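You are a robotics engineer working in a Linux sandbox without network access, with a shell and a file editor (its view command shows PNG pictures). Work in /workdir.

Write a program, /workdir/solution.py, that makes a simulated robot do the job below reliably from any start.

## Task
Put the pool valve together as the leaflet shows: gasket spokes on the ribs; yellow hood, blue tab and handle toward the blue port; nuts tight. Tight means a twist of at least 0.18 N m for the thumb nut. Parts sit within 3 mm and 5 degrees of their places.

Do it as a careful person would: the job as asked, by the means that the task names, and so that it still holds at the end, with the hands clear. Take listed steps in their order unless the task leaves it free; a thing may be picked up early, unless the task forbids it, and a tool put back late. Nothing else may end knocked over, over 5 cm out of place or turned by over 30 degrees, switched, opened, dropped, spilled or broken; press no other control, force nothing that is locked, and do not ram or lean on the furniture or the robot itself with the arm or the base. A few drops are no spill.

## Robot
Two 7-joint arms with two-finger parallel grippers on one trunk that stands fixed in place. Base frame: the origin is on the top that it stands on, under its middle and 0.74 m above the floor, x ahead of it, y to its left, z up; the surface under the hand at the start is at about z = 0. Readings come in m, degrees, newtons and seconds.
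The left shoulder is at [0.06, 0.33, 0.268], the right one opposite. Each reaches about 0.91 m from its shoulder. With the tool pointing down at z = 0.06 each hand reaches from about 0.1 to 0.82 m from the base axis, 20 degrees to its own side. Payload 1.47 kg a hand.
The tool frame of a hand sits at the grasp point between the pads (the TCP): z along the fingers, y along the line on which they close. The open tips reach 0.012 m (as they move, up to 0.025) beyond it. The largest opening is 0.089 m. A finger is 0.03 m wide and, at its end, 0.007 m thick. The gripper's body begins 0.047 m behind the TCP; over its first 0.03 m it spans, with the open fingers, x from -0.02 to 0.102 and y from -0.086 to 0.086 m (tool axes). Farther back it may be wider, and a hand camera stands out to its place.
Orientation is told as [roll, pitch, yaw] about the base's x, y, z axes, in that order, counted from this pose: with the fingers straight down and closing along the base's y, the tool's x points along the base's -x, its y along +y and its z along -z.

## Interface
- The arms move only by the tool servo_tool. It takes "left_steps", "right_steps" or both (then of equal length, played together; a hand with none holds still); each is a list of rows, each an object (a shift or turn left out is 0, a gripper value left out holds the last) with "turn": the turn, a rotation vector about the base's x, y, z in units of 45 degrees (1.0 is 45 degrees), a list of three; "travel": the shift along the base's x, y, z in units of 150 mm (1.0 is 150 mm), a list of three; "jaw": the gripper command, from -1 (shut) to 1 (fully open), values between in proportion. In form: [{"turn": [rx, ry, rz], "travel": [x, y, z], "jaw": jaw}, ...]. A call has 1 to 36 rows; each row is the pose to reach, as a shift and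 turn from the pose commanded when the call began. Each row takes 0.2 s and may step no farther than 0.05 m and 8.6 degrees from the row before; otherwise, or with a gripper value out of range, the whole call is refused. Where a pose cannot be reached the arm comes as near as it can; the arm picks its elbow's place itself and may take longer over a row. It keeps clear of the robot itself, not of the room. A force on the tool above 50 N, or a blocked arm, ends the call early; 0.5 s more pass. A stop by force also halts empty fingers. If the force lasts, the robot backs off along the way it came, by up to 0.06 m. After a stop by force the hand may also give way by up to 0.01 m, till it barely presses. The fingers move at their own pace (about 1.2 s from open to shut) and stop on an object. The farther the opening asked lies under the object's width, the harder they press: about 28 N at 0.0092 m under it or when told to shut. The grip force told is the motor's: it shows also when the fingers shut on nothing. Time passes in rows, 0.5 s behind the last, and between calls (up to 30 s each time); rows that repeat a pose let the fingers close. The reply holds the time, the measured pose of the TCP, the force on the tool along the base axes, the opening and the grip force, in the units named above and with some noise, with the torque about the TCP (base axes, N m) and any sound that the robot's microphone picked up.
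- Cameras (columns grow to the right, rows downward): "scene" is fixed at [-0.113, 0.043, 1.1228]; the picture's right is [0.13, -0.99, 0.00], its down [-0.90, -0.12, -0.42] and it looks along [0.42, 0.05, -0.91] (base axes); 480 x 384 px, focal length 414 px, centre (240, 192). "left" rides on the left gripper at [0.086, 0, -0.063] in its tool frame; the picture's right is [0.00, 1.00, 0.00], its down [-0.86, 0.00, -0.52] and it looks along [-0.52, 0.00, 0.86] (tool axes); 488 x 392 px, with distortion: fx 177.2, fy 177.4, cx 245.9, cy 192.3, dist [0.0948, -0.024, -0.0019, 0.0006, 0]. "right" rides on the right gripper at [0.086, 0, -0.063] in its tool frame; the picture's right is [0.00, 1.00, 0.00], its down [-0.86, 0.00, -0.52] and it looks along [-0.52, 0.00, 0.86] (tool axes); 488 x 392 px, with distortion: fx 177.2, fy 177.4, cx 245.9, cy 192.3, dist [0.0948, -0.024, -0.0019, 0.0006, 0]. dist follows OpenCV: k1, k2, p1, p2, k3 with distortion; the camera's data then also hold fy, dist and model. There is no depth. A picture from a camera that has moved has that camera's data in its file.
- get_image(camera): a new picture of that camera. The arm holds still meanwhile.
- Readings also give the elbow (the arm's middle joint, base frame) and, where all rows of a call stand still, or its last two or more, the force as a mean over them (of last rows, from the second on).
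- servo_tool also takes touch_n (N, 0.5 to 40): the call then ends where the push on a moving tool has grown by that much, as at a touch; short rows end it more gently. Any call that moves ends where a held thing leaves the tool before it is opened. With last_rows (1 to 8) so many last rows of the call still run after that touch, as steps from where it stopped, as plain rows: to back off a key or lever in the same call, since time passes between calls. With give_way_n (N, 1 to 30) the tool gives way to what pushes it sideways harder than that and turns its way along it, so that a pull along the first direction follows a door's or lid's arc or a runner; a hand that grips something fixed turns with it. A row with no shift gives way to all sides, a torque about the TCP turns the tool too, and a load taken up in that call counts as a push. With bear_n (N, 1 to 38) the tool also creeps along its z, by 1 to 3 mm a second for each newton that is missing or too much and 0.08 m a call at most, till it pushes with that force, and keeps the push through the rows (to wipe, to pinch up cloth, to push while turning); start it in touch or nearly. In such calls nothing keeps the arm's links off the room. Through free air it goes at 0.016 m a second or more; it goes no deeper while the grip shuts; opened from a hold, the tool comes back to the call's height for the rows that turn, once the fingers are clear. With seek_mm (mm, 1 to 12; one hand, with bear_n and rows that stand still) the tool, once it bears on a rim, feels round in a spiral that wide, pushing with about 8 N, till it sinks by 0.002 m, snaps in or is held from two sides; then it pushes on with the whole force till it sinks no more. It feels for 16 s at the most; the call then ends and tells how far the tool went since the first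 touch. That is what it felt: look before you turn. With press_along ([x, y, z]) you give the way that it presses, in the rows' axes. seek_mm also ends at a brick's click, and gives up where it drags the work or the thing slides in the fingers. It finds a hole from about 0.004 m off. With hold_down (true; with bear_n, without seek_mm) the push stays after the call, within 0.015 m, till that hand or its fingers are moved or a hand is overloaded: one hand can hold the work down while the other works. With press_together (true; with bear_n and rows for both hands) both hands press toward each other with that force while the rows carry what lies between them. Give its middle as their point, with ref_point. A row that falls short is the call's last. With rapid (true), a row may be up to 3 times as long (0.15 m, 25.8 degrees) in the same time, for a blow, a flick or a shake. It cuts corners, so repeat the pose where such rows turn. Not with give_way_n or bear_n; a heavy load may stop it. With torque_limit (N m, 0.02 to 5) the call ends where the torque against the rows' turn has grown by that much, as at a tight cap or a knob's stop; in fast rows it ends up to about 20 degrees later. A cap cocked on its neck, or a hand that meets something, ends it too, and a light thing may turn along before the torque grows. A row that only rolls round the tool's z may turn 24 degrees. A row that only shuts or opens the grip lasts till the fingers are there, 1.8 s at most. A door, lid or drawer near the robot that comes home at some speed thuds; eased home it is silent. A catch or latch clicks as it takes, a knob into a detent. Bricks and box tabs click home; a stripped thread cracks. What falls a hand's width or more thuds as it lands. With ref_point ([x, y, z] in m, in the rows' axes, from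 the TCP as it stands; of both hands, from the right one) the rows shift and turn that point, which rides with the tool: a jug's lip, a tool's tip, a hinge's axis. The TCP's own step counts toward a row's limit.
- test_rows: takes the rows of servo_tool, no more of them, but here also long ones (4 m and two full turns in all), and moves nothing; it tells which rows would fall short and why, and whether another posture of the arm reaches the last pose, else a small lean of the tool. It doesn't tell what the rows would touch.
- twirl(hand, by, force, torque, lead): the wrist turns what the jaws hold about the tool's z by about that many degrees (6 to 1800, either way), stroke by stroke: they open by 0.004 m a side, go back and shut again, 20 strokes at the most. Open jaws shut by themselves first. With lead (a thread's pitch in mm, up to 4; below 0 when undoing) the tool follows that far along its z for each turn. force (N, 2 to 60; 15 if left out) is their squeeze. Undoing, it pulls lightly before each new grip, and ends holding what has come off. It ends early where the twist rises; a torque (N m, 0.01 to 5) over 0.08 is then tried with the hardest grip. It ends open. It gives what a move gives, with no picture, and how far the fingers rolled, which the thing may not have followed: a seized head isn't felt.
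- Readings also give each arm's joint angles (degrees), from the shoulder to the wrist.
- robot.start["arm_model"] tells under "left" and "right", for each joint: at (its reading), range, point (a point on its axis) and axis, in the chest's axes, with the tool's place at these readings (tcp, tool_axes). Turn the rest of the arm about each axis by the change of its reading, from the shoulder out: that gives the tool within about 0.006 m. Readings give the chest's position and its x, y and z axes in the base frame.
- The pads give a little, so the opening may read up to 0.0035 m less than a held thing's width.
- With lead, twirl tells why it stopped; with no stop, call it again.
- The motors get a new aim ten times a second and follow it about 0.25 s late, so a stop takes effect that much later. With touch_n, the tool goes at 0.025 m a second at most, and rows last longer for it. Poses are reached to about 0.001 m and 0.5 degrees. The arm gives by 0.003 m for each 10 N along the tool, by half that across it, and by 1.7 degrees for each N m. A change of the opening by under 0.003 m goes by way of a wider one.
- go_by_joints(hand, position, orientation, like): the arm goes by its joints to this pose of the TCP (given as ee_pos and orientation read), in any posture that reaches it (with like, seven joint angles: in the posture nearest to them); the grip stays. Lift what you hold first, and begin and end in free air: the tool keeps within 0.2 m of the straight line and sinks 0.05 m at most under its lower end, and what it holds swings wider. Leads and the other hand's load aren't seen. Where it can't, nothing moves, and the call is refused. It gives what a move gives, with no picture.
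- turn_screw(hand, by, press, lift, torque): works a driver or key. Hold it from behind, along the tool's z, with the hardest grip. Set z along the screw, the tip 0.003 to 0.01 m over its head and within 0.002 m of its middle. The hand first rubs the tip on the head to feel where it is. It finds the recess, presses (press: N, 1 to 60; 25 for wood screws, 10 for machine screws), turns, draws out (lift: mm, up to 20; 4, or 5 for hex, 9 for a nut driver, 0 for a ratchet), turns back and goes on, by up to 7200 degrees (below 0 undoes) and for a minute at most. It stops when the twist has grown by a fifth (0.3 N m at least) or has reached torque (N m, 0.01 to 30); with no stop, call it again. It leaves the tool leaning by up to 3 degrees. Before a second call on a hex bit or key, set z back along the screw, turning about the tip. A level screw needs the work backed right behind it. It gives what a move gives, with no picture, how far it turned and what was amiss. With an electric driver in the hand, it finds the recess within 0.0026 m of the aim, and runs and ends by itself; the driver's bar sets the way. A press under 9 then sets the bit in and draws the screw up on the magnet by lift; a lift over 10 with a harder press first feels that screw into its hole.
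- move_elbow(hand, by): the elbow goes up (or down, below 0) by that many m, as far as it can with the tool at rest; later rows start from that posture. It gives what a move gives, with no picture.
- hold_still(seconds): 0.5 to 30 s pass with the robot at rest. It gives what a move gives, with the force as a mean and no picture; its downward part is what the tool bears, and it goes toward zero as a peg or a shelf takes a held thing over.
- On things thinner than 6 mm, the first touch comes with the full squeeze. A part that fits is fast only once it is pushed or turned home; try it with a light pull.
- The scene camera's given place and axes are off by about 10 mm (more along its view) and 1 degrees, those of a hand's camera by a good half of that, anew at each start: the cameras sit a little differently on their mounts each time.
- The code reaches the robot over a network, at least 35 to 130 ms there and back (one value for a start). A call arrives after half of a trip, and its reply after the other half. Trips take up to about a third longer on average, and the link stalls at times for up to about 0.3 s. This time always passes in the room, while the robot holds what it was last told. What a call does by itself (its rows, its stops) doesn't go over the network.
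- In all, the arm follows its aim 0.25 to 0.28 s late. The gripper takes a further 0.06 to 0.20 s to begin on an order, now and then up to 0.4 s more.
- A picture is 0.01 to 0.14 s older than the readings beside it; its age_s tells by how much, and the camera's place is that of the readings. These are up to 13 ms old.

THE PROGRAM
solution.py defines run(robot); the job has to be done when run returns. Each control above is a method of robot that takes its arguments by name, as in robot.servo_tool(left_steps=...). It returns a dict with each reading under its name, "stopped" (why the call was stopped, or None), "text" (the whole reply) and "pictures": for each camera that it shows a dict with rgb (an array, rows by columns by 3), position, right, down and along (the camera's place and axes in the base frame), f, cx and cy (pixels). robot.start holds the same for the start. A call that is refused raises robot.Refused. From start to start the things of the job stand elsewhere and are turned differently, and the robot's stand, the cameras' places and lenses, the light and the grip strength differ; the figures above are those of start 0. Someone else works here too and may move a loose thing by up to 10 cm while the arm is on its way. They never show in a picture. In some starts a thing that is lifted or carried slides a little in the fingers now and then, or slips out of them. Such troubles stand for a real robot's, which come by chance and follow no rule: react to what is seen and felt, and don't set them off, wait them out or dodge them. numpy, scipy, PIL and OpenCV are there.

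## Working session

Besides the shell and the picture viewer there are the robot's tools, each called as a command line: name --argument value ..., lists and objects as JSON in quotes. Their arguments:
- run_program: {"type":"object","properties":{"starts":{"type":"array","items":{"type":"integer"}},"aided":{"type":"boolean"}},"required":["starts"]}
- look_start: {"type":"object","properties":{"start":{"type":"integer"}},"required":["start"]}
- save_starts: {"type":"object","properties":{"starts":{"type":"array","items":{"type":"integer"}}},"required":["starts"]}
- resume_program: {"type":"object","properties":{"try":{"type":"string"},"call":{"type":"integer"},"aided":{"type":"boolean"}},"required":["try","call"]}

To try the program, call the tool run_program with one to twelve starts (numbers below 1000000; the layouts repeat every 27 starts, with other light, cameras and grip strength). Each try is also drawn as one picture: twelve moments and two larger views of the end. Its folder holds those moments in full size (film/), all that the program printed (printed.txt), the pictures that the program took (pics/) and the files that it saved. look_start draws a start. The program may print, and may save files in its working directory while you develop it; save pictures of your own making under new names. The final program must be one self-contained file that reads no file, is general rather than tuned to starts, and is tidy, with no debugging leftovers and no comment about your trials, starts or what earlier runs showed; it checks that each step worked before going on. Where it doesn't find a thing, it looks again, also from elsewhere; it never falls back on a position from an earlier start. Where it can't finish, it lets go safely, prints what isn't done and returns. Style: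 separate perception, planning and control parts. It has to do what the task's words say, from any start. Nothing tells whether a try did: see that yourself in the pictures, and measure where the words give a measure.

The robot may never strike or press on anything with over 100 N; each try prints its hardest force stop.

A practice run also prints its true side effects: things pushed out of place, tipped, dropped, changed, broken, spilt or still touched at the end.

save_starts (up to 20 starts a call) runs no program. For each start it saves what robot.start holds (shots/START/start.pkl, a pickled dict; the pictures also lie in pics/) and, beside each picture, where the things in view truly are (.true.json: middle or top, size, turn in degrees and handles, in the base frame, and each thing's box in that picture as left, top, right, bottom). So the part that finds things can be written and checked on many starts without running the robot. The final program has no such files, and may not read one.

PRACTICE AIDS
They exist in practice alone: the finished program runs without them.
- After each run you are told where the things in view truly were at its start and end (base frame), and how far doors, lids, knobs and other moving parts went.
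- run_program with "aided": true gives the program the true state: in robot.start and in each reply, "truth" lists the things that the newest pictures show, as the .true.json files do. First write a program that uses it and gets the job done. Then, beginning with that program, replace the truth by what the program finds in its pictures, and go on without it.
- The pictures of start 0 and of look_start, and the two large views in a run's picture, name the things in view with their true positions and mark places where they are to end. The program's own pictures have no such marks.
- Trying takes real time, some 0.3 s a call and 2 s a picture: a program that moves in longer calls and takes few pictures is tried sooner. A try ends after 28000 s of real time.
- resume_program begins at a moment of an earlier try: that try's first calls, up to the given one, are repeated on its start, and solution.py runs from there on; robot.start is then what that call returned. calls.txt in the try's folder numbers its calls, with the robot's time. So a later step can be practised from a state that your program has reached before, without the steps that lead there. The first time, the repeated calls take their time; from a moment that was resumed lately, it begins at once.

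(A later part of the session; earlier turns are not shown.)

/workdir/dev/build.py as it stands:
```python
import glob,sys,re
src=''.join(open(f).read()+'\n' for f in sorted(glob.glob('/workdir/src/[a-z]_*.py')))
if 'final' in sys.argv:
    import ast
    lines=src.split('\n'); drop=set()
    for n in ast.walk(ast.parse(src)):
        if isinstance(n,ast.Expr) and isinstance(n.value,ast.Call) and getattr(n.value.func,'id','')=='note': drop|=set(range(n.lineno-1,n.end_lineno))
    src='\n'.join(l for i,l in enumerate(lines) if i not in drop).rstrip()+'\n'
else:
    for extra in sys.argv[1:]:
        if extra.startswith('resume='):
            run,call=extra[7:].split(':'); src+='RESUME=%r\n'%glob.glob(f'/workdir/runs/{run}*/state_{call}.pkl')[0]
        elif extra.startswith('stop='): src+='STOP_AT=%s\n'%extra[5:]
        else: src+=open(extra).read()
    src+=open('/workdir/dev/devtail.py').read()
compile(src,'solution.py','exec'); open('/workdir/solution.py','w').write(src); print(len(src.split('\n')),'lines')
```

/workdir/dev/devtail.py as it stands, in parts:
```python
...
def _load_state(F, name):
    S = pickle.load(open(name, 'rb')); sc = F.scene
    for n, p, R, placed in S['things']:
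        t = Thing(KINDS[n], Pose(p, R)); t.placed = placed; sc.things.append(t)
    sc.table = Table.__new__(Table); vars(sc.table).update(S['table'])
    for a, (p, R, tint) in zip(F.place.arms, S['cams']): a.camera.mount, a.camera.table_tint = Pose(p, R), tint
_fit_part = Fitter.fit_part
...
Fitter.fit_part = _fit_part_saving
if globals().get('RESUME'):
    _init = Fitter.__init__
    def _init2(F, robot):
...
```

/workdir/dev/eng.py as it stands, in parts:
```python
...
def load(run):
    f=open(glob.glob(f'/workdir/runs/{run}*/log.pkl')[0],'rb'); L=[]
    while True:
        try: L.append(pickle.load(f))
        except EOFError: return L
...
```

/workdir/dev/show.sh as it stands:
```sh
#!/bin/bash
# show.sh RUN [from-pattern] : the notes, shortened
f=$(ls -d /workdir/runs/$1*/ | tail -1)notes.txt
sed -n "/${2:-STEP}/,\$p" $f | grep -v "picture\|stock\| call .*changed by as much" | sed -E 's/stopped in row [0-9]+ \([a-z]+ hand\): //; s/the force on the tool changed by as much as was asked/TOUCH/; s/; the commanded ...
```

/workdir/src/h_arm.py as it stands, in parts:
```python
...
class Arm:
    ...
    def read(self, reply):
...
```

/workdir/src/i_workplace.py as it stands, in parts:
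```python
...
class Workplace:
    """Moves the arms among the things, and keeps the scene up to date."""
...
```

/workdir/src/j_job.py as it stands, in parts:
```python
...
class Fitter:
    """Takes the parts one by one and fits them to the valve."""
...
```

```bash
cd /workdir && python3 - <<'E'
import json
B=json.load(open('dev/bodies.json'))
for k,v in B.items():
    v[0]=min((0.24,0.29,0.34),key=lambda x:abs(x-v[0])); v[1]=round(v[1]/0.05)*0.05
B['11'][1]=-0.25; B['14'][1]=0.2;B['20'][1]=0.2; B['0'][0]=0.34; B['26'][1]=0.1
json.dump(B,open('dev/bodies.json','w'))
E
time python3 dev/t9.py
```

```text
0 gas:r0/1.0 rot:l9/0.4 was:r0/0.7 spr:l0/0.4 cov:l0/0.3 nut:r0/0.0 nut:l15/0.6 nut:r0/0.0 nut:r0/0.0 han:lH0/3.4(3s) pin:r0/1.1
1 gas:l0/1.0 rot:r8/0.4 was:l0/0.7 spr:l0/0.0 cov:l0/0.0 nut:l0/0.0 nut:r0/0.0 nut:r0/0.0 nut:r0/0.3 han:lH0/3.5(3s) pin:r0/1.2
2 gas:r0/1.0 rot:l16/0.1 was:l0/0.8 spr:r0/0.2 cov:l0/0.1 nut:l15/0.4 nut:r0/0.0 nut:r15/0.4 nut:r15/0.4 han:r0/0.2 pin:l0/1.2
3 gas:l0/1.0 rot:r16/0.3 was:l0/0.7 spr:l0/0.0 cov:l0/0.0 nut:r0/0.2 nut:r0/0.3 nut:r0/0.0 nut:r0/0.6 han:l0/0.2 pin:r0/1.5
4 gas:l0/1.8 rot:l2/0.8 was:l0/1.6(2s) spr:l28/0.9 cov:r0/0.0 nut:l0/0.5 nut:r15/0.5 nut:l0/0.6 nut:r15/0.4 han:lH0/3.2(3s) pin:r0/1.1
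5 gas:l0/1.9 rot:l18/0.9 was:l0/1.6 spr:l0/1.0 cov:r0/0.0 nut:l15/0.6 nut:l15/1.2 nut:r0/0.0 nut:l0/0.9 han:rH0/4.2 pin:r0/1.2
6 gas:r0/1.0 rot:l16/0.3 was:l0/1.0 spr:l0/0.4 cov:l0/0.4 nut:r0/0.0 nut:l0/0.6 nut:r0/0.0 nut:l15/0.6 han:lH28/3.3 pin:r0/1.1
7 gas:l0/1.0 rot:l16/0.0 was:r15/1.0 spr:l0/0.0 cov:l0/0.2 nut:r0/0.2 nut:r0/0.3 nut:r15/0.4 nut:r0/0.6 han:rH0/3.6(3s) pin:r0/1.5
8 gas:r0/1.0 rot:l16/0.3 was:r0/0.7 spr:r0/0.0 cov:l0/0.3 nut:l15/0.4 nut:r0/0.0 nut:l0/0.2 nut:r0/0.0 han:lH0/3.2(3s) pin:r0/1.1
9 gas:l0/1.4 rot:l18/0.5 was:r0/0.7 spr:r0/0.0 cov:l0/0.6 nut:l15/0.4 nut:r0/0.0 nut:r0/0.0 nut:r15/0.4 han:r0/0.2 pin:r0/1.1
10 gas:l0/1.0 rot:r17/0.3 was:l0/0.7 spr:r0/0.4 cov:l0/0.2 nut:r0/0.3 nut:r0/0.2 nut:r15/0.4 nut:r0/0.6 han:rH0/3.6 pin:r0/1.5
11 gas:l0/1.0 rot:r31/1.3 was:l0/0.7 spr:l0/0.1 cov:r28/0.9 nut:r0/0.6 nut:r28/1.0 nut:r0/0.5 nut:r15/1.1(3s) han:l7/0.9 pin:r0/2.0
12 gas:r0/1.0 rot:l16/0.4 was:r0/0.7 spr:r0/0.0 cov:l0/0.4 nut:l15/0.4 nut:r0/0.0 nut:l15/0.6 nut:r15/0.4 han:lH0/3.2(2s) pin:r0/1.1
13 gas:l15/1.9 rot:l16/0.5 was:r0/0.7 spr:l0/0.6 cov:l0/0.6 nut:r0/0.0 nut:l15/0.9 nut:r0/0.1 nut:r0/0.0 han:lH0/3.5(3s) pin:r0/1.1
14 gas:l0/1.4 rot:l16/0.5 was:r0/0.7 spr:l0/0.6 cov:r0/0.2 nut:r0/0.0 nut:l0/0.8 nut:r0/0.1 nut:l0/0.6 han:lH0/3.4(4s) pin:r0/1.1
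15 gas:l0/1.2 rot:l12/0.9 was:r0/0.7 spr:l0/0.4 cov:l0/0.3 nut:l0/0.0 nut:r0/0.0 nut:l15/0.4 nut:r0/0.0 han:rH0/3.5(3s) pin:r0/1.1
16 gas:l0/1.2 rot:l16/0.3 was:r0/0.7 spr:l0/0.4 cov:l0/0.4 nut:r15/0.4 nut:l0/0.6 nut:r0/0.0 nut:r15/0.4 han:r0/0.2 pin:r0/1.1
17 gas:l0/1.4 rot:l16/0.6 was:l0/1.3 spr:r0/0.0 cov:l0/0.6 nut:r0/0.0 nut:r15/0.4 nut:r0/0.1 nut:l0/0.6 han:NONE pin:r0/1.1
18 gas:r0/1.0+rider rot:r38/0.8 was:r0/0.7 spr:r0/0.0 cov:l15/0.4 nut:r0/0.0 nut:l0/0.6 nut:l0/0.2 nut:r0/0.0 han:l0/0.4 pin:r0/1.1
19 gas:r0/1.0 rot:l1/0.7 was:r0/0.7 spr:l0/0.7 cov:l0/0.7 nut:r0/0.0 nut:r0/0.0 nut:l15/0.5 nut:r0/0.0 han:lH0/3.4(3s) pin:r0/1.1
20 gas:l0/1.4 rot:r16/0.0 was:r15/0.9 spr:l0/0.6 cov:r0/0.1 nut:l0/0.2 nut:l0/0.8 nut:r0/0.1 nut:? han:rH0/3.7(3s) pin:r0/1.1
21 gas:r0/1.0 rot:l16/0.7 was:r0/0.7 spr:l0/0.7 cov:r0/0.1 nut:r0/0.0 nut:l0/0.9 nut:r0/0.0 nut:l0/0.6 han:rH0/3.8(4s) pin:r0/1.1
22 gas:r0/1.0 rot:l21/0.4 was:r0/0.7 spr:l0/0.4 cov:l0/0.4 nut:l0/0.0 nut:l0/0.6 nut:r0/0.0 nut:l0/0.3 han:lH0/3.2 pin:r0/1.1
23 gas:l0/1.0 rot:l16/0.0 was:? spr:l0/0.0 cov:l0/0.1 nut:r0/0.0 nut:r0/0.0 nut:r0/0.0 nut:r0/0.3 han:lH0/4.5(2s) pin:r0/1.2
24 gas:r0/1.0 rot:l16/0.3 was:l0/1.0 spr:l0/0.4 cov:l0/0.4 nut:l0/0.0 nut:l0/0.6 nut:r0/0.0 nut:r0/0.0 han:r0/0.2 pin:r0/1.1
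25 gas:l0/1.0 rot:l16/0.0 was:l0/0.7 spr:r0/0.0 cov:l0/0.0 nut:l15/0.4 nut:r28/0.7 nut:r0/0.0 nut:r0/0.3 han:r0/0.2 pin:r0/1.2
26 gas:r0/1.0 rot:l16/0.3 was:l0/1.0 spr:l0/0.4 cov:l0/0.4 nut:r0/0.0 nut:l0/0.6 nut:r0/0.0 nut:l15/0.6 han:lH0/3.3(3s) pin:r0/1.1
real	2m51.959s
user	4m59.558s
sys	0m0.296s
```

```bash
cd /workdir && python3 - <<'E'
def sub(f,a,b):
    s=open(f).read(); assert a in s,(f,a); open(f,'w').write(s.replace(a,b))
sub('dev/devtail.py',"vars(sc.table).update(S['table'])\n","vars(sc.table).update(S['table']); vars(sc.table).setdefault('clutter_distances', sc.table.rest_distances)\n")
sub('dev/devtail.py',"if globals().get('RESUME'):\n    _init","""if globals().get('SKIP_SCREW'):
    def _no_tighten(F, seat, run_down): return min(F.arms, key=lambda a: np.linalg.norm(a.tool.p - seat.pose.p))
    Fitter.tighten = _no_tighten
    _inspect = Workplace.inspect
    Workplace.inspect = lambda W, arm, thing, seat: seat.kind.name == 'nut' or _inspect(W, arm, thing, seat)
if globals().get('RESUME'):
    _init""")
sub('dev/build.py',"        elif extra.startswith('stop=')","        elif extra=='noscrew': src+='SKIP_SCREW=True\\n'\n        elif extra.startswith('stop=')")
E
python3 dev/build.py resume=012_start0:178; (for i in 1 2 3 4 5 6; do sleep 40; top -bn1 | head -12 | tail -6; done > /tmp/top.txt 2>&1 &)
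```

```text
1948 lines
```

resume_program --try "012_start0" --call 178 --aided true

```text
start 0: the program ran to its end; ended at 1415 s after 589 calls; force stops 2, the hardest at 50 N; side effects: none; picture: runs/014_start0/film.png
truly, at the start (base frame, m): spoked gasket middle [0.263, 0.294, 0.016], turned -37.0 degrees; thrust washer middle [0.22, 0.024, 0.003], turned 65.0 degrees; valve spring middle [0.468, 0.414, 0.012], turned 89.0 degrees; valve cover middle [0.236, -0.152, 0.021], turned 110.0 degrees; valve handle middle [0.47, 0.216, 0.013], turned -53.0 degrees; handle pin middle [0.429, -0.166, 0.018], turned -118.0 degrees; thumb nut middle [0.409, -0.441, 0.009], turned -94.0 degrees; thumb nut middle [0.525, -0.242, 0.009], turned 28.0 degrees; thumb nut middle [0.442, -0.358, 0.009], turned 146.0 degrees; thumb nut middle [0.291, -0.344, 0.009], turned -170.0 degrees; leaflet middle [0.676, 0.046, 0.133], turned -86.0 degrees; pin holder middle [0.429, -0.166, 0.009], turned -118.0 degrees; handle rest middle [0.48, -0.074, 0.017], turned -90.0 degrees
truly, at the end (base frame, m): valve rotor middle [0.34, 0.1, 0.097], turned -90.0 degrees; valve cover middle [0.34, 0.091, 0.106], turned -90.0 degrees; valve handle middle [0.47, 0.216, 0.013], turned -53.0 degrees; handle pin middle [0.429, -0.166, 0.018], turned -118.0 degrees; thumb nut middle [0.3, 0.04, 0.105], turned 72.0 degrees; thumb nut middle [0.393, 0.047, 0.101], turned 35.0 degrees; thumb nut middle [0.393, 0.153, 0.101], turned 174.0 degrees; thumb nut middle [0.287, 0.153, 0.101], turned -127.0 degrees; rotor rest middle [0.301, 0.486, 0.011], turned -89.0 degrees; pin holder middle [0.429, -0.166, 0.009], turned -118.0 degrees; gasket rest middle [0.303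, 0.317, 0.006], turned -112.0 degrees
Setback: the nut is not where it was seen.
Setback: the nut slipped out of the fingers.
Setback: the right arm did not get to its pose.
Setback: there is no way to take the nut as it seems to lie.
Setback: the fingers missed the nut.
Setback: the fingers missed the nut.
Setback: there is no way to take the nut as it seems to lie.
Setback: the fingers met something beside a nut.
Setback: the right arm did not get to its pose.
Setback: there is no way to take the nut as it seems to lie.
Setback: there is no way to take the nut as it seems to lie.
Stopped: too many setbacks. Not done: fit the nut, fit the handle, fit the pin.
END clock 1415 real 1592
```

```bash
cd /workdir && head -14 /tmp/top.txt; W=200 bash dev/show.sh 014 STEP "settled\|stroke\|track\|travel"
```

```text
  PID USER      PR  NI    VIRT    RES    SHR S  %CPU  %MEM     TIME+ COMMAND
    1 root      10 -10   65948  13672  10164 S   0.0   0.3   0:09.09 process_a+
    2 root      20   0       0      0      0 S   0.0   0.0   0:00.00 kthreadd
    3 root      20   0       0      0      0 S   0.0   0.0   0:00.00 pool_work+
    4 root       0 -20       0      0      0 I   0.0   0.0   0:00.00 kworker/R+
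    5 root       0 -20       0      0      0 I   0.0   0.0   0:00.00 kworker/R+
  PID USER      PR  NI    VIRT    RES    SHR S  %CPU  %MEM     TIME+ COMMAND
    1 root      10 -10   65444  13236  10164 S   4.9   0.3   0:09.18 process_a+
    2 root      20   0       0      0      0 S   0.0   0.0   0:00.00 kthreadd
    3 root      20   0       0      0      0 S   0.0   0.0   0:00.00 pool_work+
    4 root       0 -20       0      0      0 I   0.0   0.0   0:00.00 kworker/R+
    5 root       0 -20       0      0      0 I   0.0   0.0   0:00.00 kworker/R+
  PID USER      PR  NI    VIRT    RES    SHR S  %CPU  %MEM     TIME+ COMMAND
    1 root      10 -10   66864  14328  10164 S   0.0   0.4   0:09.26 process_a+
 0.0 STEP 5 nut after call 178 
 0.0 choose nut (525.0 -241.4 0.8 y-0.0 t3.9) to_seat 0.3051 right (523.2 -242.2 30.2 y15.0 t176.1) 
 308.6 close nut 0.7796 (524.2 -241.9 -0.5 y4.2 t1.6) | err [-0.5 0.1 -1. ] true y28 t0
 316.9 at grip [0.2558 0.5532 0.0355] 
 318.3 clasp nut 0.0247 0.0252 [-0.08 -0.03 0.02] 
 323.3 regard nut (394.5 47.3 136.5 y30.0 t0.1) 0.4542 [0.8227 -0.1313 -0.3068] [-0.0789 0.0165 -0.0004] | err [0.5 0.3 -1. ] true y69 t1
 323.3 loose nut (395.6 48.2 137.7 y30.0 t1.2) 0.4777 [2.31 0. -1.5 ] [-0.18 1.25 0.02] | err [1.5 1.1 0.2] true y69 t1
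 329.2 insert [0.1333 0.5809 -0.2478] [-0.0807 -0.0176 -0.1402] [0.1 0.6 0.3] TOUCH 
 397.7 call 222 servo_tool the torque grew by the amount asked [] 
 409.9 call 223 twirl the twist at the wrist rose to the torque asked for [] 
 409.9 twirl (393.4 47.2 121.5 y12.0 t179.6) 11 2 the twist at the wrist rose to the torque asked for 
 414.1 INSPECT nut 0.8712 (394.8 47.4 95.1 y30.0 t1.1) 3.106 1.085 | err [1.9 0.4 2.6] true y35 t0
 418.6 INSPECT nut 0.8722 (392.5 46.4 92.1 y34.5 t2.9) 0.9362 2.855 | err [-0.2 -0.3 -0.4] true y35 t0
 418.6 STEP 6 nut after call 230 
 418.6 choose nut (290.2 -341.4 2.0 y0.0 t7.9) to_seat 1.303 right (293.0 -344.3 31.2 y-15.0 t172.1) | err [0. 1.7 1.4] true y-170 t0
 422.9 SETBACK the nut is not where it was seen 
 435.6 find nut [0.291 -0.3423 0. ] 0.396 (438.5 -348.2 33.2 y-2.0 t177.8) | err [-3.1 9.9 15.7] true y146 t0
 450.6 find nut [0.3401 0.1 0.06 ] 0.396 (438.5 -348.2 33.2 y-2.0 t177.8) | err [-3.1 9.9 15.7] true y146 t0
 463.8 find nut [0.2 -0.364 0. ] 0.4382 (289.9 -343.9 -0.5 y0.1 t2.9) | err [-0.7 0.3 -1. ] true y-170 t0
 473.4 find nut [0.45 -0.364 0. ] 0.4733 (446.0 -352.3 14.2 y3.7 t6.5) | err [3.6 4.9 13.6] true y146 t0
 483.0 find nut [0.2 -0.135 0. ] 0.4733 (446.0 -352.3 14.2 y3.7 t6.5) | err [3.6 4.9 13.6] true y146 t0
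 494.3 find nut [0.45 -0.135 0. ] 0.4733 (446.0 -352.3 14.2 y3.7 t6.5) | err [3.6 4.9 13.6] true y146 t0
 510.6 find nut [0.2 0.094 0. ] 0.4733 (446.0 -352.3 14.2 y3.7 t6.5) | err [3.6 4.9 13.6] true y146 t0
 521.9 find nut [0.45 0.094 0. ] 0.4733 (446.0 -352.3 14.2 y3.7 t6.5) | err [3.6 4.9 13.6] true y146 t0
 530.8 find nut [0.2 0.323 0. ] 0.4733 (446.0 -352.3 14.2 y3.7 t6.5) | err [3.6 4.9 13.6] true y146 t0
 540.4 find nut [0.45 0.323 0. ] 0.4733 (446.0 -352.3 14.2 y3.7 t6.5) | err [3.6 4.9 13.6] true y146 t0
 549.4 find nut [0.2 0.552 0. ] 0.4733 (446.0 -352.3 14.2 y3.7 t6.5) | err [3.6 4.9 13.6] true y146 t0
 561.1 find nut [0.45 0.552 0. ] 0.4733 (446.0 -352.3 14.2 y3.7 t6.5) | err [3.6 4.9 13.6] true y146 t0
 561.1 choose nut (446.0 -352.3 14.2 y-0.0 t6.5) to_seat 0.7267 right (444.7 -355.3 43.5 y45.0 t173.5) | err [3.6 4.9 13.6] true y146 t0
 571.2 choose nut (446.4 -354.3 36.4 y180.0 t174.4) table 4.937 right (463.2 -354.7 43.5 y3.4 t139.1) | err [5. 4.2 19. ] true y146 t0
 582.4 choose nut (285.4 -342.6 -2.4 y-0.0 t9.7) to_seat 2.067 right (286.3 -342.6 30.7 y-0.0 t174.7) | err [-7. 1.4 -3. ] true y-170 t0
 591.6 close nut 0.8041 (291.0 -343.9 0.2 y-5.1 t1.7) | err [0.3 0.2 -0.3] true y-170 t0
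 599.9 at grip [-0.2836 -0.1729 -0.4222] 
 601.3 clasp nut 0.0254 0.0252 [-0.06 -0.18 0.34] 
 608.3 regard nut (287.6 154.3 136.7 y60.0 t0.8) 0.4348 [0.877 -0.055 0.4937] [0.1421 0.6508 -0.0393] | err [0.5 1.2 -0.8] true y-110 t2
 608.3 loose nut (288.2 155.4 137.5 y60.0 t1.2) 0.4396 [1.91 -0.04 -0.57] [0.18 1.02 -0.04] | err [1.2 2.2 -0. ] true y-110 t2
 614.4 insert [-0.149 -0.3003 -0.2647] [0.0575 0.0845 -0.1227] [-1.1 -1.3 1.1] 
 677.7 call 366 servo_tool the torque grew by the amount asked [] 
 689.9 call 367 twirl the twist at the wrist rose to the torque asked for [] 
 689.9 twirl (287.0 153.0 122.3 y75.8 t180.0) 1 2 the twist at the wrist rose to the torque asked for 
 694.0 INSPECT nut 0.9038 (287.3 154.7 95.4 y60.1 t1.4) 3.393 1.385 | err [0.4 1.9 2.9] true y-127 t0
 698.3 INSPECT nut 0.8926 (286.5 152.7 92.5 y51.1 t1.9) 0.5569 1.884 | err [-0.3 -0. -0. ] true y-127 t0
 698.3 STEP 7 nut after call 374 
 698.3 choose nut (442.2 -358.4 0.1 y-0.0 t3.5) to_seat 0.7312 right (440.6 -357.5 29.5 y-0.0 t176.5) | err [-0.3 -0.2 -0.4] true y146 t0
 711.7 close nut 0.7574 (440.8 -358.3 -0.6 y-4.2 t3.1) | err [-0.8 -0.1 -1.1] true y146 t0
 719.2 at grip [-0.477 0.6776 -0.0662] 
 720.6 clasp nut 0.0255 0.0252 [0. -0.03 0.03] 
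 726.6 regard nut (393.6 153.5 137.4 y60.0 t0.8) 0.4336 [0.7129 -0.0404 -0.1004] [0.2382 0.8087 -0.0021] | err [0.6 0.4 -0.1] true y-154 t3
 726.6 loose nut (395.6 156.9 140.5 y60.0 t3.9) 0.4587 [4.66 0.02 -3.23] [0.55 3.85 -0.03] | err [2.4 3.4 3. ] true y-154 t3
 732.6 insert [0.1562 0.1618 -0.1386] [0.0013 0.0672 0.0633] [0.6 0.5 0.3] TOUCH 
 796.9 call 417 servo_tool the torque grew by the amount asked [] 
 809.2 call 418 twirl the twist at the wrist rose to the torque asked for [] 
 809.2 twirl (393.3 153.0 121.2 y16.8 t179.7) 11 2 the twist at the wrist rose to the torque asked for 
 813.3 INSPECT nut 0.9045 (395.1 153.7 95.6 y60.1 t0.9) 3.816 0.8962 | err [2.3 0.7 3.1] true y174 t0
 817.6 INSPECT nut 0.9324 (392.3 153.1 91.8 y51.1 t2.3) 1.044 2.31 | err [-0.4 0. -0.7] true y174 t0
 817.6 STEP 8 nut after call 425 
 817.6 choose nut (410.2 -438.5 1.3 y-0.0 t6.0) to_seat 0.807 right (409.5 -441.4 30.6 y-29.8 t174.0) | err [1. 1.7 0.8] true y-94 t0
 828.9 close nut 0.7798 (408.3 -440.9 -1.0 y-3.5 t3.3) | err [-0.2 0. -1.5] true y-94 t0
 837.4 at grip [-0.1478 0.3478 0.793 ] 
 838.8 clasp nut 0.0242 0.0252 [0.09 0.22 0. ] 
 840.5 SETBACK the nut slipped out of the fingers 
 851.9 find nut [0.4086 -0.4402 0. ] 0.6104 (408.4 -413.8 4.5 y78.8 t48.1) | err [-1.4 3. -1.8] true y-23 t90
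 851.9 choose nut (408.4 -413.8 4.5 y78.3 t48.1) to_seat 1.886 right (427.8 -417.8 31.0 y-11.7 t146.9) | err [-1.4 3. -1.8] true y-23 t90
 861.2 call 451 servo_tool the force on the tool passed its limit at 50 N (the readings are from after the stop) [] 
 861.2 SETBACK the right arm did not get to its pose 
 864.4 SETBACK there is no way to take the nut as it seems to lie 
 873.6 find nut [0.4134 -0.412 0. ] 0.3989 (408.7 -415.0 5.8 y86.0 t48.8) | err [-1. 2.5 -0.6] true y-23 t90
 887.1 find nut [0.3401 0.1 0.06 ] 0.3989 (408.7 -415.0 5.8 y86.0 t48.8) | err [-1. 2.5 -0.6] true y-23 t90
 901.8 find nut [0.45 -0.364 0. ] 0.3989 (408.7 -415.0 5.8 y86.0 t48.8) | err [-1. 2.5 -0.6] true y-23 t90
 910.5 find nut [0.2 -0.364 0. ] 0.3989 (408.7 -415.0 5.8 y86.0 t48.8) | err [-1. 2.5 -0.6] true y-23 t90
 919.8 find nut [0.45 -0.135 0. ] 0.3989 (408.7 -415.0 5.8 y86.0 t48.8) | err [-1. 2.5 -0.6] true y-23 t90
 930.4 find nut [0.2 -0.135 0. ] 0.3989 (408.7 -415.0 5.8 y86.0 t48.8) | err [-1. 2.5 -0.6] true y-23 t90
 946.8 find nut [0.45 0.094 0. ] 0.3989 (408.7 -415.0 5.8 y86.0 t48.8) | err [-1. 2.5 -0.6] true y-23 t90
 960.2 find nut [0.2 0.094 0. ] 0.3989 (408.7 -415.0 5.8 y86.0 t48.8) | err [-1. 2.5 -0.6] true y-23 t90
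 971.6 find nut [0.45 0.323 0. ] 0.3989 (408.7 -415.0 5.8 y86.0 t48.8) | err [-1. 2.5 -0.6] true y-23 t90
 980.4 find nut [0.2 0.323 0. ] 0.3989 (408.7 -415.0 5.8 y86.0 t48.8) | err [-1. 2.5 -0.6] true y-23 t90
 991.0 find nut [0.45 0.552 0. ] 0.3989 (408.7 -415.0 5.8 y86.0 t48.8) | err [-1. 2.5 -0.6] true y-23 t90
1001.5 find nut [0.2 0.552 0. ] 0.3989 (408.7 -415.0 5.8 y86.0 t48.8) | err [-1. 2.5 -0.6] true y-23 t90
1001.5 choose nut (408.7 -415.0 5.8 y85.7 t48.8) to_seat 1.976 right (428.8 -416.5 32.1 y-4.3 t146.2) | err [-1. 2.5 -0.6] true y-23 t90
1011.9 close nut 0.5965 (413.1 -411.9 -1.7 y3.0 t21.0) | err [-0.7 3.9 -5.7] true y-23 t90
1018.6 at grip [0.0803 -0.5685 -0.1425] 
1020.0 clasp nut 0.0282 0.0252 [-0.1 -0.04 0.32] 
1023.0 SETBACK the fingers missed the nut 
1026.3 choose nut (413.1 -411.9 -1.7 y0.0 t21.0) to_seat 1.479 right (417.4 -415.6 31.0 y-46.9 t173.9) | err [-0.7 3.9 -5.7] true y-23 t90
1036.3 close nut 0.598 (413.4 -426.5 10.5 y161.0 t89.5) | err [0.2 -0.5 -1.4] true y-23 t90
1047.3 call 557 servo_tool the force on the tool passed its limit at 50 N (the readings are from after the stop) [] 
1048.2 at grip [36.57 36.92 36.97] TOUCH 
1051.3 SETBACK the fingers missed the nut 
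1054.6 SETBACK there is no way to take the nut as it seems to lie 
1065.8 find nut [0.4162 -0.4185 0. ] 0.287 (409.6 -411.1 5.5 y59.3 t49.1) | err [-0.7 3.8 -0.9] true y-23 t90
1079.9 find nut [0.3401 0.1 0.06 ] 0.287 (409.6 -411.1 5.5 y59.3 t49.1) | err [-0.7 3.8 -0.9] true y-23 t90
1095.4 find nut [0.45 -0.364 0. ] 0.287 (409.6 -411.1 5.5 y59.3 t49.1) | err [-0.7 3.8 -0.9] true y-23 t90
1104.2 find nut [0.2 -0.364 0. ] 0.287 (409.6 -411.1 5.5 y59.3 t49.1) | err [-0.7 3.8 -0.9] true y-23 t90
1113.5 find nut [0.45 -0.135 0. ] 0.287 (409.6 -411.1 5.5 y59.3 t49.1) | err [-0.7 3.8 -0.9] true y-23 t90
1124.5 find nut [0.2 -0.135 0. ] 0.287 (409.6 -411.1 5.5 y59.3 t49.1) | err [-0.7 3.8 -0.9] true y-23 t90
1141.0 find nut [0.45 0.094 0. ] 0.287 (409.6 -411.1 5.5 y59.3 t49.1) | err [-0.7 3.8 -0.9] true y-23 t90
1155.0 find nut [0.2 0.094 0. ] 0.287 (409.6 -411.1 5.5 y59.3 t49.1) | err [-0.7 3.8 -0.9] true y-23 t90
1166.6 find nut [0.45 0.323 0. ] 0.287 (409.6 -411.1 5.5 y59.3 t49.1) | err [-0.7 3.8 -0.9] true y-23 t90
1175.0 find nut [0.2 0.323 0. ] 0.287 (409.6 -411.1 5.5 y59.3 t49.1) | err [-0.7 3.8 -0.9] true y-23 t90
1184.2 find nut [0.45 0.552 0. ] 0.287 (409.6 -411.1 5.5 y59.3 t49.1) | err [-0.7 3.8 -0.9] true y-23 t90
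1193.9 find nut [0.2 0.552 0. ] 0.287 (409.6 -411.1 5.5 y59.3 t49.1) | err [-0.7 3.8 -0.9] true y-23 t90
1193.9 choose nut (409.6 -411.1 5.5 y61.7 t49.1) to_seat 2.15 right (427.5 -420.8 31.7 y-28.3 t145.9) | err [-0.7 3.8 -0.9] true y-23 t90
1207.0 close nut 0.6079 (417.5 -413.9 0.2 y-1.6 t8.5) | err [1.2 2.9 -3.4] true y-23 t90
1215.3 at grip [-0.345 -0.1531 0.329 ] 
1216.7 clasp nut 0.0272 0.0252 [-0.09 -0.01 0.05] 
1222.5 regard nut (287.0 46.7 137.3 y75.2 t1.6) 0.2191 [-0.0169 -0.0792 0.4934] [0.27 -1.41 0.08] | err [-1.7 0.6 -4.2] true y78 t98
1222.5 loose nut (283.8 47.6 137.8 y75.2 t19.5) 0.2807 [-3.08 -0.1 -0.87] [-0.04 -19.37 -0.02] | err [-2.4 0.9 -4.2] true y78 t98
1227.9 insert [0.32 -0.99 7.87] [0.1515 -0.0084 0.0749] [-0.4 0. -0.8] TOUCH 
1229.0 regard nut (288.0 45.7 106.7 y75.1 t1.4) 0.1578 [0.2249 0.3045 0.8443] [0.21 -1.34 0.15] | err [-1.9 0.5 -5.8] true y116 t113
1229.0 loose nut (284.5 46.7 108.8 y75.0 t15.5) 0.2066 [-1.5 0.22 -2.93] [0.34 -15.44 0.34] | err [-3.3 1. -4. ] true y116 t113
1229.0 insert [-2.54 -0.25 9.82] [4.62 14.78 0.03] [-0.1 -0.02 -0.57] 
1229.0 insert [-2.54 -0.25 9.82] [4.62 14.78 0.03] [-0.1 -0.02 -0.57] 
1230.5 insert [-2.42 0.8 9.02] [4.7 14.76 0.1 ] [0. -0.8 0. ] TOUCH 
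1236.7 call 668 servo_tool it sank and bears again, or is held from two sides [] 
1236.7 insert [4.2 -3.75 -4.12] [4.29 13. -0.48] [0.78 -0.85 5.49] it sank and bears again, or is held from two sides 
1236.7 insert [4.2 -3.75 -4.12] [4.29 13. -0.48] [0.78 -0.85 5.49] it sank and bears again, or is held from two sides 
1244.3 SETBACK the fingers met something beside a nut 
1247.1 choose nut (291.3 43.2 94.9 y74.5 t13.7) to_seat 1.068 right (292.5 42.4 128.0 y164.5 t178.5) | err [3.2 -2.5 -17.9] true y116 t113
1255.8 call 679 servo_tool the arm was blocked [] 
1255.8 SETBACK the right arm did not get to its pose 
1258.3 SETBACK there is no way to take the nut as it seems to lie 
1275.2 find nut [0.2977 0.036 0.06 ] 0.3897 (291.1 48.2 99.6 y48.8 t93.4) | err [-2.5 2.6 -5.9] true y72 t90
1289.7 find nut [0.3401 0.1 0.06 ] 0.3897 (291.1 48.2 99.6 y48.8 t93.4) | err [-2.5 2.6 -5.9] true y72 t90
1304.2 find nut [0.2 0.094 0. ] 0.3897 (291.1 48.2 99.6 y48.8 t93.4) | err [-2.5 2.6 -5.9] true y72 t90
1316.4 find nut [0.45 0.094 0. ] 0.4012 (299.4 35.6 99.1 y-95.3 t95.2) | err [-9. -3.6 -6.6] true y72 t90
1334.2 find nut [0.2 -0.135 0. ] 0.4012 (299.4 35.6 99.1 y-95.3 t95.2) | err [-9. -3.6 -6.6] true y72 t90
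1345.2 find nut [0.45 -0.135 0. ] 0.4012 (299.4 35.6 99.1 y-95.3 t95.2) | err [-9. -3.6 -6.6] true y72 t90
1357.2 find nut [0.2 0.323 0. ] 0.4012 (299.4 35.6 99.1 y-95.3 t95.2) | err [-9. -3.6 -6.6] true y72 t90
1367.0 find nut [0.45 0.323 0. ] 0.4012 (299.4 35.6 99.1 y-95.3 t95.2) | err [-9. -3.6 -6.6] true y72 t90
1377.2 find nut [0.2 -0.364 0. ] 0.4012 (299.4 35.6 99.1 y-95.3 t95.2) | err [-9. -3.6 -6.6] true y72 t90
1386.6 find nut [0.45 -0.364 0. ] 0.4012 (299.4 35.6 99.1 y-95.3 t95.2) | err [-9. -3.6 -6.6] true y72 t90
1400.3 find nut [0.2 0.552 0. ] 0.4012 (299.4 35.6 99.1 y-95.3 t95.2) | err [-9. -3.6 -6.6] true y72 t90
1412.0 find nut [0.45 0.552 0. ] 0.4012 (299.4 35.6 99.1 y-95.3 t95.2) | err [-9. -3.6 -6.6] true y72 t90
1412.0 SETBACK there is no way to take the nut as it seems to lie 
1414.6 END real 1592 cpu 63.53 
```

```bash
cd /workdir && W=260 bash dev/show.sh 014 "STEP 6" | head -12; echo ...; W=260 bash dev/show.sh 014 "STEP 8" "find nut" | head -60; grep -n "picture" runs/014_start0/notes.txt | awk '{print $2,$4,$5}' | tr '\n' ';' | cut -c1-2500
```

```text
 418.6 STEP 6 nut after call 230 
 418.6 choose nut (290.2 -341.4 2.0 y0.0 t7.9) to_seat 1.303 right (293.0 -344.3 31.2 y-15.0 t172.1) | err [0. 1.7 1.4] true y-170 t0
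 421.9 travel right (300.6 -352.3 110.5 y39.8 t172.1) [0.0005 0.1752] [-21. -32. 13. 165. 14. 54. -59.] [-8. -31. -1. 165. 6. 52. -52.] 
 422.9 track nut 0.282 (294.2 -340.0 1.4 y23.4 t17.5) | err [5.7 4.3 0.5] true y-170 t0
 422.9 SETBACK the nut is not where it was seen 
 429.4 travel right (331.2 -421.3 163.5 y-63.0 t170.0) [0.001 0.3424] [-50. -28. 25. 151. 20. 65. 25.] [-22. -26. -1. 152. 7. 62. 36.] 
 434.5 travel right (339.4 -267.9 163.5 y57.0 t170.0) [0.001 0.2228] [-16. -30. 31. 152. 9. 63. -51.] [16. -26. 1. 152. -7. 62. -36.] 
 435.6 find nut [0.291 -0.3423 0. ] 0.396 (438.5 -348.2 33.2 y-2.0 t177.8) | err [-3.1 9.9 15.7] true y146 t0
 439.6 travel right (301.6 -394.7 300.0 y-15.0 t175.0) [0.0007 0.1 ] [-38. -53. 14. 146. 13. 82. -14.] [-15. -51. -0. 146. -0. 80. -0.] 
 444.4 travel left (335.6 72.9 244.0 y-99.4 t170.0) [0.001 0.3373] [27. -23. 10. 138. 14. 61. -70.] [39. -22. -1. 138. 10. 60. -66.] 
 449.5 travel left (365.7 109.6 244.0 y20.6 t170.0) [0.0013 0.4318] [-1. -29. 36. 138. 10. 60. 49.] [40. -22. 1. 138. -10. 60. 65.] 
 450.6 find nut [0.3401 0.1 0.06 ] 0.396 (438.5 -348.2 33.2 y-2.0 t177.8) | err [-3.1 9.9 15.7] true y146 t0
...
 817.6 STEP 8 nut after call 425 
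 817.6 choose nut (410.2 -438.5 1.3 y-0.0 t6.0) to_seat 0.807 right (409.5 -441.4 30.6 y-29.8 t174.0) | err [1. 1.7 0.8] true y-94 t0
 822.7 travel right (407.3 -449.4 110.2 y50.0 t174.0) [0.0016 0.4549] [-17. -8. -4. 147. 8. 42. -78.] [-21. -8. -1. 147. 9. 42. -78.] 
 823.8 track nut 0.7653 (408.9 -439.6 1.3 y12.6 t4.7) | err [0.4 0.9 0.8] true y-94 t0
 827.8 travel right (414.9 -445.0 100.4 y-30.1 t175.3) [0.0015 0.3798] [-20. -3. 1. 143. 3. 45. 9.] [-19. -3. -0. 143. 3. 45. 9.] 
 828.9 track nut 0.7871 (411.3 -442.8 3.3 y5.5 t1.6) | err [2.5 -1.7 2.8] true y-94 t0
 828.9 close nut 0.7798 (408.3 -440.9 -1.0 y-3.5 t3.3) | err [-0.2 0. -1.5] true y-94 t0
 836.3 settled [0.0001 0.0005 -0.0009] [0.1112 0.3479 -0.0523] 
 837.4 at grip [-0.1478 0.3478 0.793 ] 
 838.8 clasp nut 0.0242 0.0252 [0.09 0.22 0. ] 
 840.5 SETBACK the nut slipped out of the fingers 
 845.7 travel right (414.5 -467.0 184.0 y-77.6 t170.0) [0.0002 0.0504] [-27. -18. 9. 144. -8. 49. 65.] [-18. -18. 1. 144. -11. 49. 67.] 
 850.8 travel right (428.8 -421.7 184.0 y42.4 t170.0) [0.0002 0.377 ] [-3. -18. -14. 144. 5. 49. -63.] [-17. -18. -1. 144. 11. 49. -68.] 
 851.9 choose nut (408.4 -413.8 4.5 y78.3 t48.1) to_seat 1.886 right (427.8 -417.8 31.0 y-11.7 t146.9) | err [-1.4 3. -1.8] true y-23 t90
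 857.0 travel right (470.6 -426.6 98.1 y-93.3 t146.9) [0.0008 0.0662] [-1. 28. -14. 103. 5. 84. 75.] [-13. 27. 0. 103. -1. 83. 79.] 
 858.0 track nut 0.5554 (413.5 -412.6 18.1 y-0.1 t176.1) | err [-2.6 6. -2.4] true y-23 t90
 861.2 call 451 servo_tool the force on the tool passed its limit at 50 N (the readings are from after the stop) [] 
 861.2 travel right (412.0 -381.4 -80.2 y-90.3 t18.8) [0.17 104.22] [4. 54. -9. 84. -24. 105. 38.] [26. 118. -14. 43. -80. 153. -28.] the force on the tool passed its limit at 50 N (the readings are from after the stop) 
 861.2 SETBACK the right arm did not get to its pose 
 864.4 SETBACK there is no way to take the nut as it seems to lie 
 867.4 travel right (421.4 -438.2 184.0 y-73.1 t170.0) [0.0009 0.2377] [1. -18. -13. 144. -17. 50. 72.] [-13. -18. 1. 145. -11. 49. 67.] 
 872.5 travel right (432.1 -392.0 184.0 y46.9 t170.0) [0.0007 0.3345] [26. -23. -38. 145. -8. 49. -52.] [-13. -18. -1. 145. 11. 49. -67.] 
 876.5 travel right (301.6 -394.7 300.0 y-15.0 t175.0) [0.0007 0.252 ] [0. -52. -10. 146. -9. 81. 10.] [-15. -51. -0. 146. -0. 80. -0.] 
 881.0 travel left (335.6 72.9 244.0 y-99.4 t170.0) [0.0009 0.3172] [39. -22. -1. 138. 10. 60. -66.] [39. -22. -1. 138. 10. 60. -66.] 
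 886.0 travel left (365.7 109.6 244.0 y20.6 t170.0) [0.0004 0.2222] [13. -25. 24. 138. 2. 60. 56.] [40. -22. 1. 138. -10. 60. 65.] 
 893.4 travel left (185.1 546.5 300.0 y60.0 t175.0) [0.0011 0.4543] [-25. -57. -22. 146. -20. 84. 23.] [-60. -51. -0. 146. -0. 80. -0.] 
 895.6 travel right (461.6 -388.8 184.0 y-65.0 t170.0) [0.0008 0.3546] [-10. -12. 5. 139. -10. 49. 67.] [-5. -12. 1. 139. -11. 49. 68.] 
 900.7 travel right (465.7 -341.6 184.0 y55.0 t170.0) [0.0009 0.5234] [8. -13. -12. 139. 8. 48. -65.] [-5. -12. -1. 139. 11. 49. -68.] 
 905.7 travel right (264.1 -425.2 163.5 y-43.7 t170.0) [0.0007 0.3389] [-22. -39. -6. 160. -1. 68. 18.] [-27. -39. -0. 160. 3. 69. 15.] 
 909.4 travel right (285.1 -339.1 163.5 y16.3 t170.0) [0.0007 0.2802] [1. -39. -0. 160. -3. 68. -15.] [-0. -39. 0. 160. -3. 69. -15.] 
 913.6 travel right (472.9 -150.1 184.0 y-33.4 t170.0) [0.0009 0.3368] [-2. -5. 28. 131. -8. 49. 66.] [27. -4. 0. 131. -12. 49. 68.] 
 918.7 travel right (451.6 -107.7 184.0 y86.6 t170.0) [0.0014 0.221 ] [6. -4. 20. 130. 13. 49. -69.] [26. -4. -0. 131. 12. 49. -68.] 
 924.2 travel right (288.2 -143.7 163.5 y-5.7 t170.0) [0.0013 0.3183] [1. -28. 32. 150. 23. 65. 23.] [35. -24. -1. 150. 7. 62. 37.] 
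 929.2 travel right (163.5 -54.2 163.5 y114.3 t170.0) [0.0007 0.404 ] [36. -30. 37. 150. 11. 62. -53.] [73. -24. 1. 150. -7. 62. -37.] 
 934.7 travel right (301.6 -394.7 300.0 y-15.0 t175.0) [0.0004 0.1414] [-19. -51. 3. 146. 2. 80. -3.] [-15. -51. -0. 146. -0. 80. -0.] 
 940.6 travel left (449.4 66.6 184.0 y-91.2 t170.0) [0.0017 0.1318] [32. -0. -1. 126. 11. 50. -67.] [31. -0. -0. 126. 11. 49. -68.] 
 945.6 travel left (474.0 107.2 184.0 y28.8 t170.0) [0.0013 0.2417] [30. -0. 2. 126. -12. 50. 67.] [32. -0. 0. 127. -11. 49. 68.] 
 953.8 travel left (156.6 16.7 163.5 y-119.3 t170.0) [0.0009 0.1423] [64. -17. 12. 145. -4. 60. -41.] [77. -19. 1. 142. -7. 64. -39.] 
 959.1 travel left (288.7 95.0 163.5 y0.7 t170.0) [0.0014 0.2955] [38. -17. 3. 144. 9. 60. 37.] [42. -19. -1. 143. 7. 64. 39.] 
 965.5 travel left (463.3 299.0 184.0 y-61.0 t170.0) [0.0016 0.1485] [30. -14. -28. 140. 2. 48. -61.] [1. -13. -1. 140. 11. 49. -68.] 
 970.5 travel left (464.1 346.5 184.0 y59.0 t170.0) [0.0004 0.2085] [12. -13. -10. 139. -14. 49. 70.] [1. -13. 1. 140. -11. 49. 68.] 
 975.5 travel left (274.5 274.9 163.5 y-32.9 t170.0) [0.0008 0.2228] [34. -41. -16. 160. -13. 71. -5.] [17. -40. 0. 160. -3. 69. -15.] 
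 979.3 travel left (278.9 363.4 163.5 y27.1 t170.0) [0.0009 0.2416] [10. -42. -21. 160. -11. 70. 27.] [-11. -40. -0. 160. 3. 69. 15.] 
 984.0 travel left (473.6 538.2 184.0 y-30.3 t170.0) [0.0006 0.0438] [35. -4. -64. 128. 6. 49. -64.] [-30. -2. -0. 128. 11. 49. -68.] 
 989.8 travel left (450.2 579.4 184.0 y89.7 t170.0) [0.0008 0.3596] [22. -2. -51. 127. -13. 50. 69.] [-29. -2. 0. 128. -11. 49. 68.] 
 994.6 travel left (288.6 548.6 163.5 y-2.2 t170.0) [0.0008 0.1404] [24. -37. -57. 144. -37. 73. -11.] [-40. -19. 1. 146. -7. 61. -38.] 
1000.4 travel left (158.7 630.4 163.5 y117.8 t170.0) [0.0024 0.244 ] [-69. -20. -7. 147. 5. 61. 39.] [-75. -19. -1. 146. 7. 61. 38.] 
1001.5 choose nut (408.7 -415.0 5.8 y85.7 t48.8) to_seat 1.976 right (428.8 -416.5 32.1 y-4.3 t146.2) | err [-1. 2.5 -0.6] true y-23 t90
1004.6 travel left (185.1 546.5 300.0 y60.0 t175.0) [0.0008 0.3457] [-55. -51. -3. 146. -3. 80. 3.] [-60. -51. -0. 146. -0. 80. -0.] 
1007.5 travel right (473.2 -419.9 98.6 y-86.0 t146.2) [0.0009 0.1969] [-21. 28. 13. 102. -8. 85. 80.] [-10. 28. 0. 102. -3. 84. 75.] 
1008.6 track nut 0.5617 (414.6 -414.4 -0.5 y0.2 t10.2) | err [-0.3 2.5 -4.1] true y-23 t90
1010.8 travel right (427.2 -402.9 101.2 y-89.1 t169.7) [0.0004 0.3549] [-20. -2. 13. 141. -11. 48. 90.] [-8. -2. 0. 141. -11. 47. 91.] 
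1011.9 track nut 0.6174 (416.2 -414.5 0.2 y-1.4 t9.1) | err [0.9 2.4 -3.4] true y-23 t90
1011.9 close nut 0.5965 (413.1 -411.9 -1.7 y3.0 t21.0) | err [-0.7 3.9 -5.7] true y-23 t90
1017.5 settled [-0.0002 0.0003 0.0002] [-0.0535 0.0074 -0.2793] 
1018.6 at grip [0.0803 -0.5685 -0.1425] 
1020.0 clasp nut 0.0282 0.0252 [-0.1 -0.04 0.32] 
1023.0 SETBACK the fingers missed the nut 
1026.3 choose nut (413.1 -411.9 -1.7 y0.0 t21.0) to_seat 1.479 right (417.4 -415.6 31.0 y-46.9 t173.9) | err [-0.7 3.9 -5.7] true y-23 t90
1030.6 travel right (424.2 -420.5 110.6 y33.3 t173.9) [0.0017 0.2127] [-19. -4. 4. 141. 3. 48. -51.] [-15. -3. -0. 141. 3. 48. -50.] 
304.3 182 right;308.6 185 right;323.3 196 right;414.1 227 right;418.6 230 right;422.9 233 right;430.6 238 right;435.6 241 right;445.5 245 left;450.6 248 left;460.1 252 right;463.8 255 right;468.3 258 right;473.4 261 right;477.4 264 right;483.0 269 right;489.1 272 right;494.3 275 right;505.4 280 left;510.6 283 left;516.8 286 left;521.9 289 left;527.2 292 left;530.8 295 left;535.3 298 left;540.4 301 left;544.3 304 left;549.4 307 left;556.0 310 left;561.1 313 left;566.9 317 right;571.2 320 right;577.9 323 right;582.4 326 right;587.9 329 right;591.6 332 right;608.3 343 right;694.0 371 right;698.3 374 right;707.4 378 right;711.7 381 right;726.6 391 right;813.3 422 right;817.6 425 right;823.8 428 right;828.9 431 right;846.8 444 right;851.9 447 right;858.0 450 right;868.5 456 right;873.6 459 right;882.1 465 left;887.1 468 left;896.7 472 right;901.8 475 right;906.8 478 right;910.5 481 right;914.7 484 right;919.8 487 right;925.3 490 right;930.4 493 right;941.7 499 left;946.8 502 left;955.0 505 left;960.2 508 left;966.6 511 left;971.6 514 left;976.6 517 left;980.4 520 left;985.1 523 left;991.0 526 left;995.8 529 left;picture left ;picture right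 ;picture right ;picture right ;picture right ;picture right ;picture right ;picture left ;picture left ;picture right ;picture right ;picture right ;picture right ;picture right ;picture right ;picture right ;picture right ;picture left ;picture left ;picture left ;picture left ;picture left ;picture left ;picture left ;picture left ;picture left ;picture left ;picture left ;picture left ;picture right ;picture right ;picture right ;picture right ;picture right ;picture left ;picture left ;picture left ;picture left ;picture left ;picture left ;picture left ;picture left ;picture right ;picture right ;picture right ;picture right ;picture left ;picture left ;picture left ;picture left ;picture right ;picture right ;picture right ;picture right ;picture left ;picture left ;picture left ;picture left ;
```

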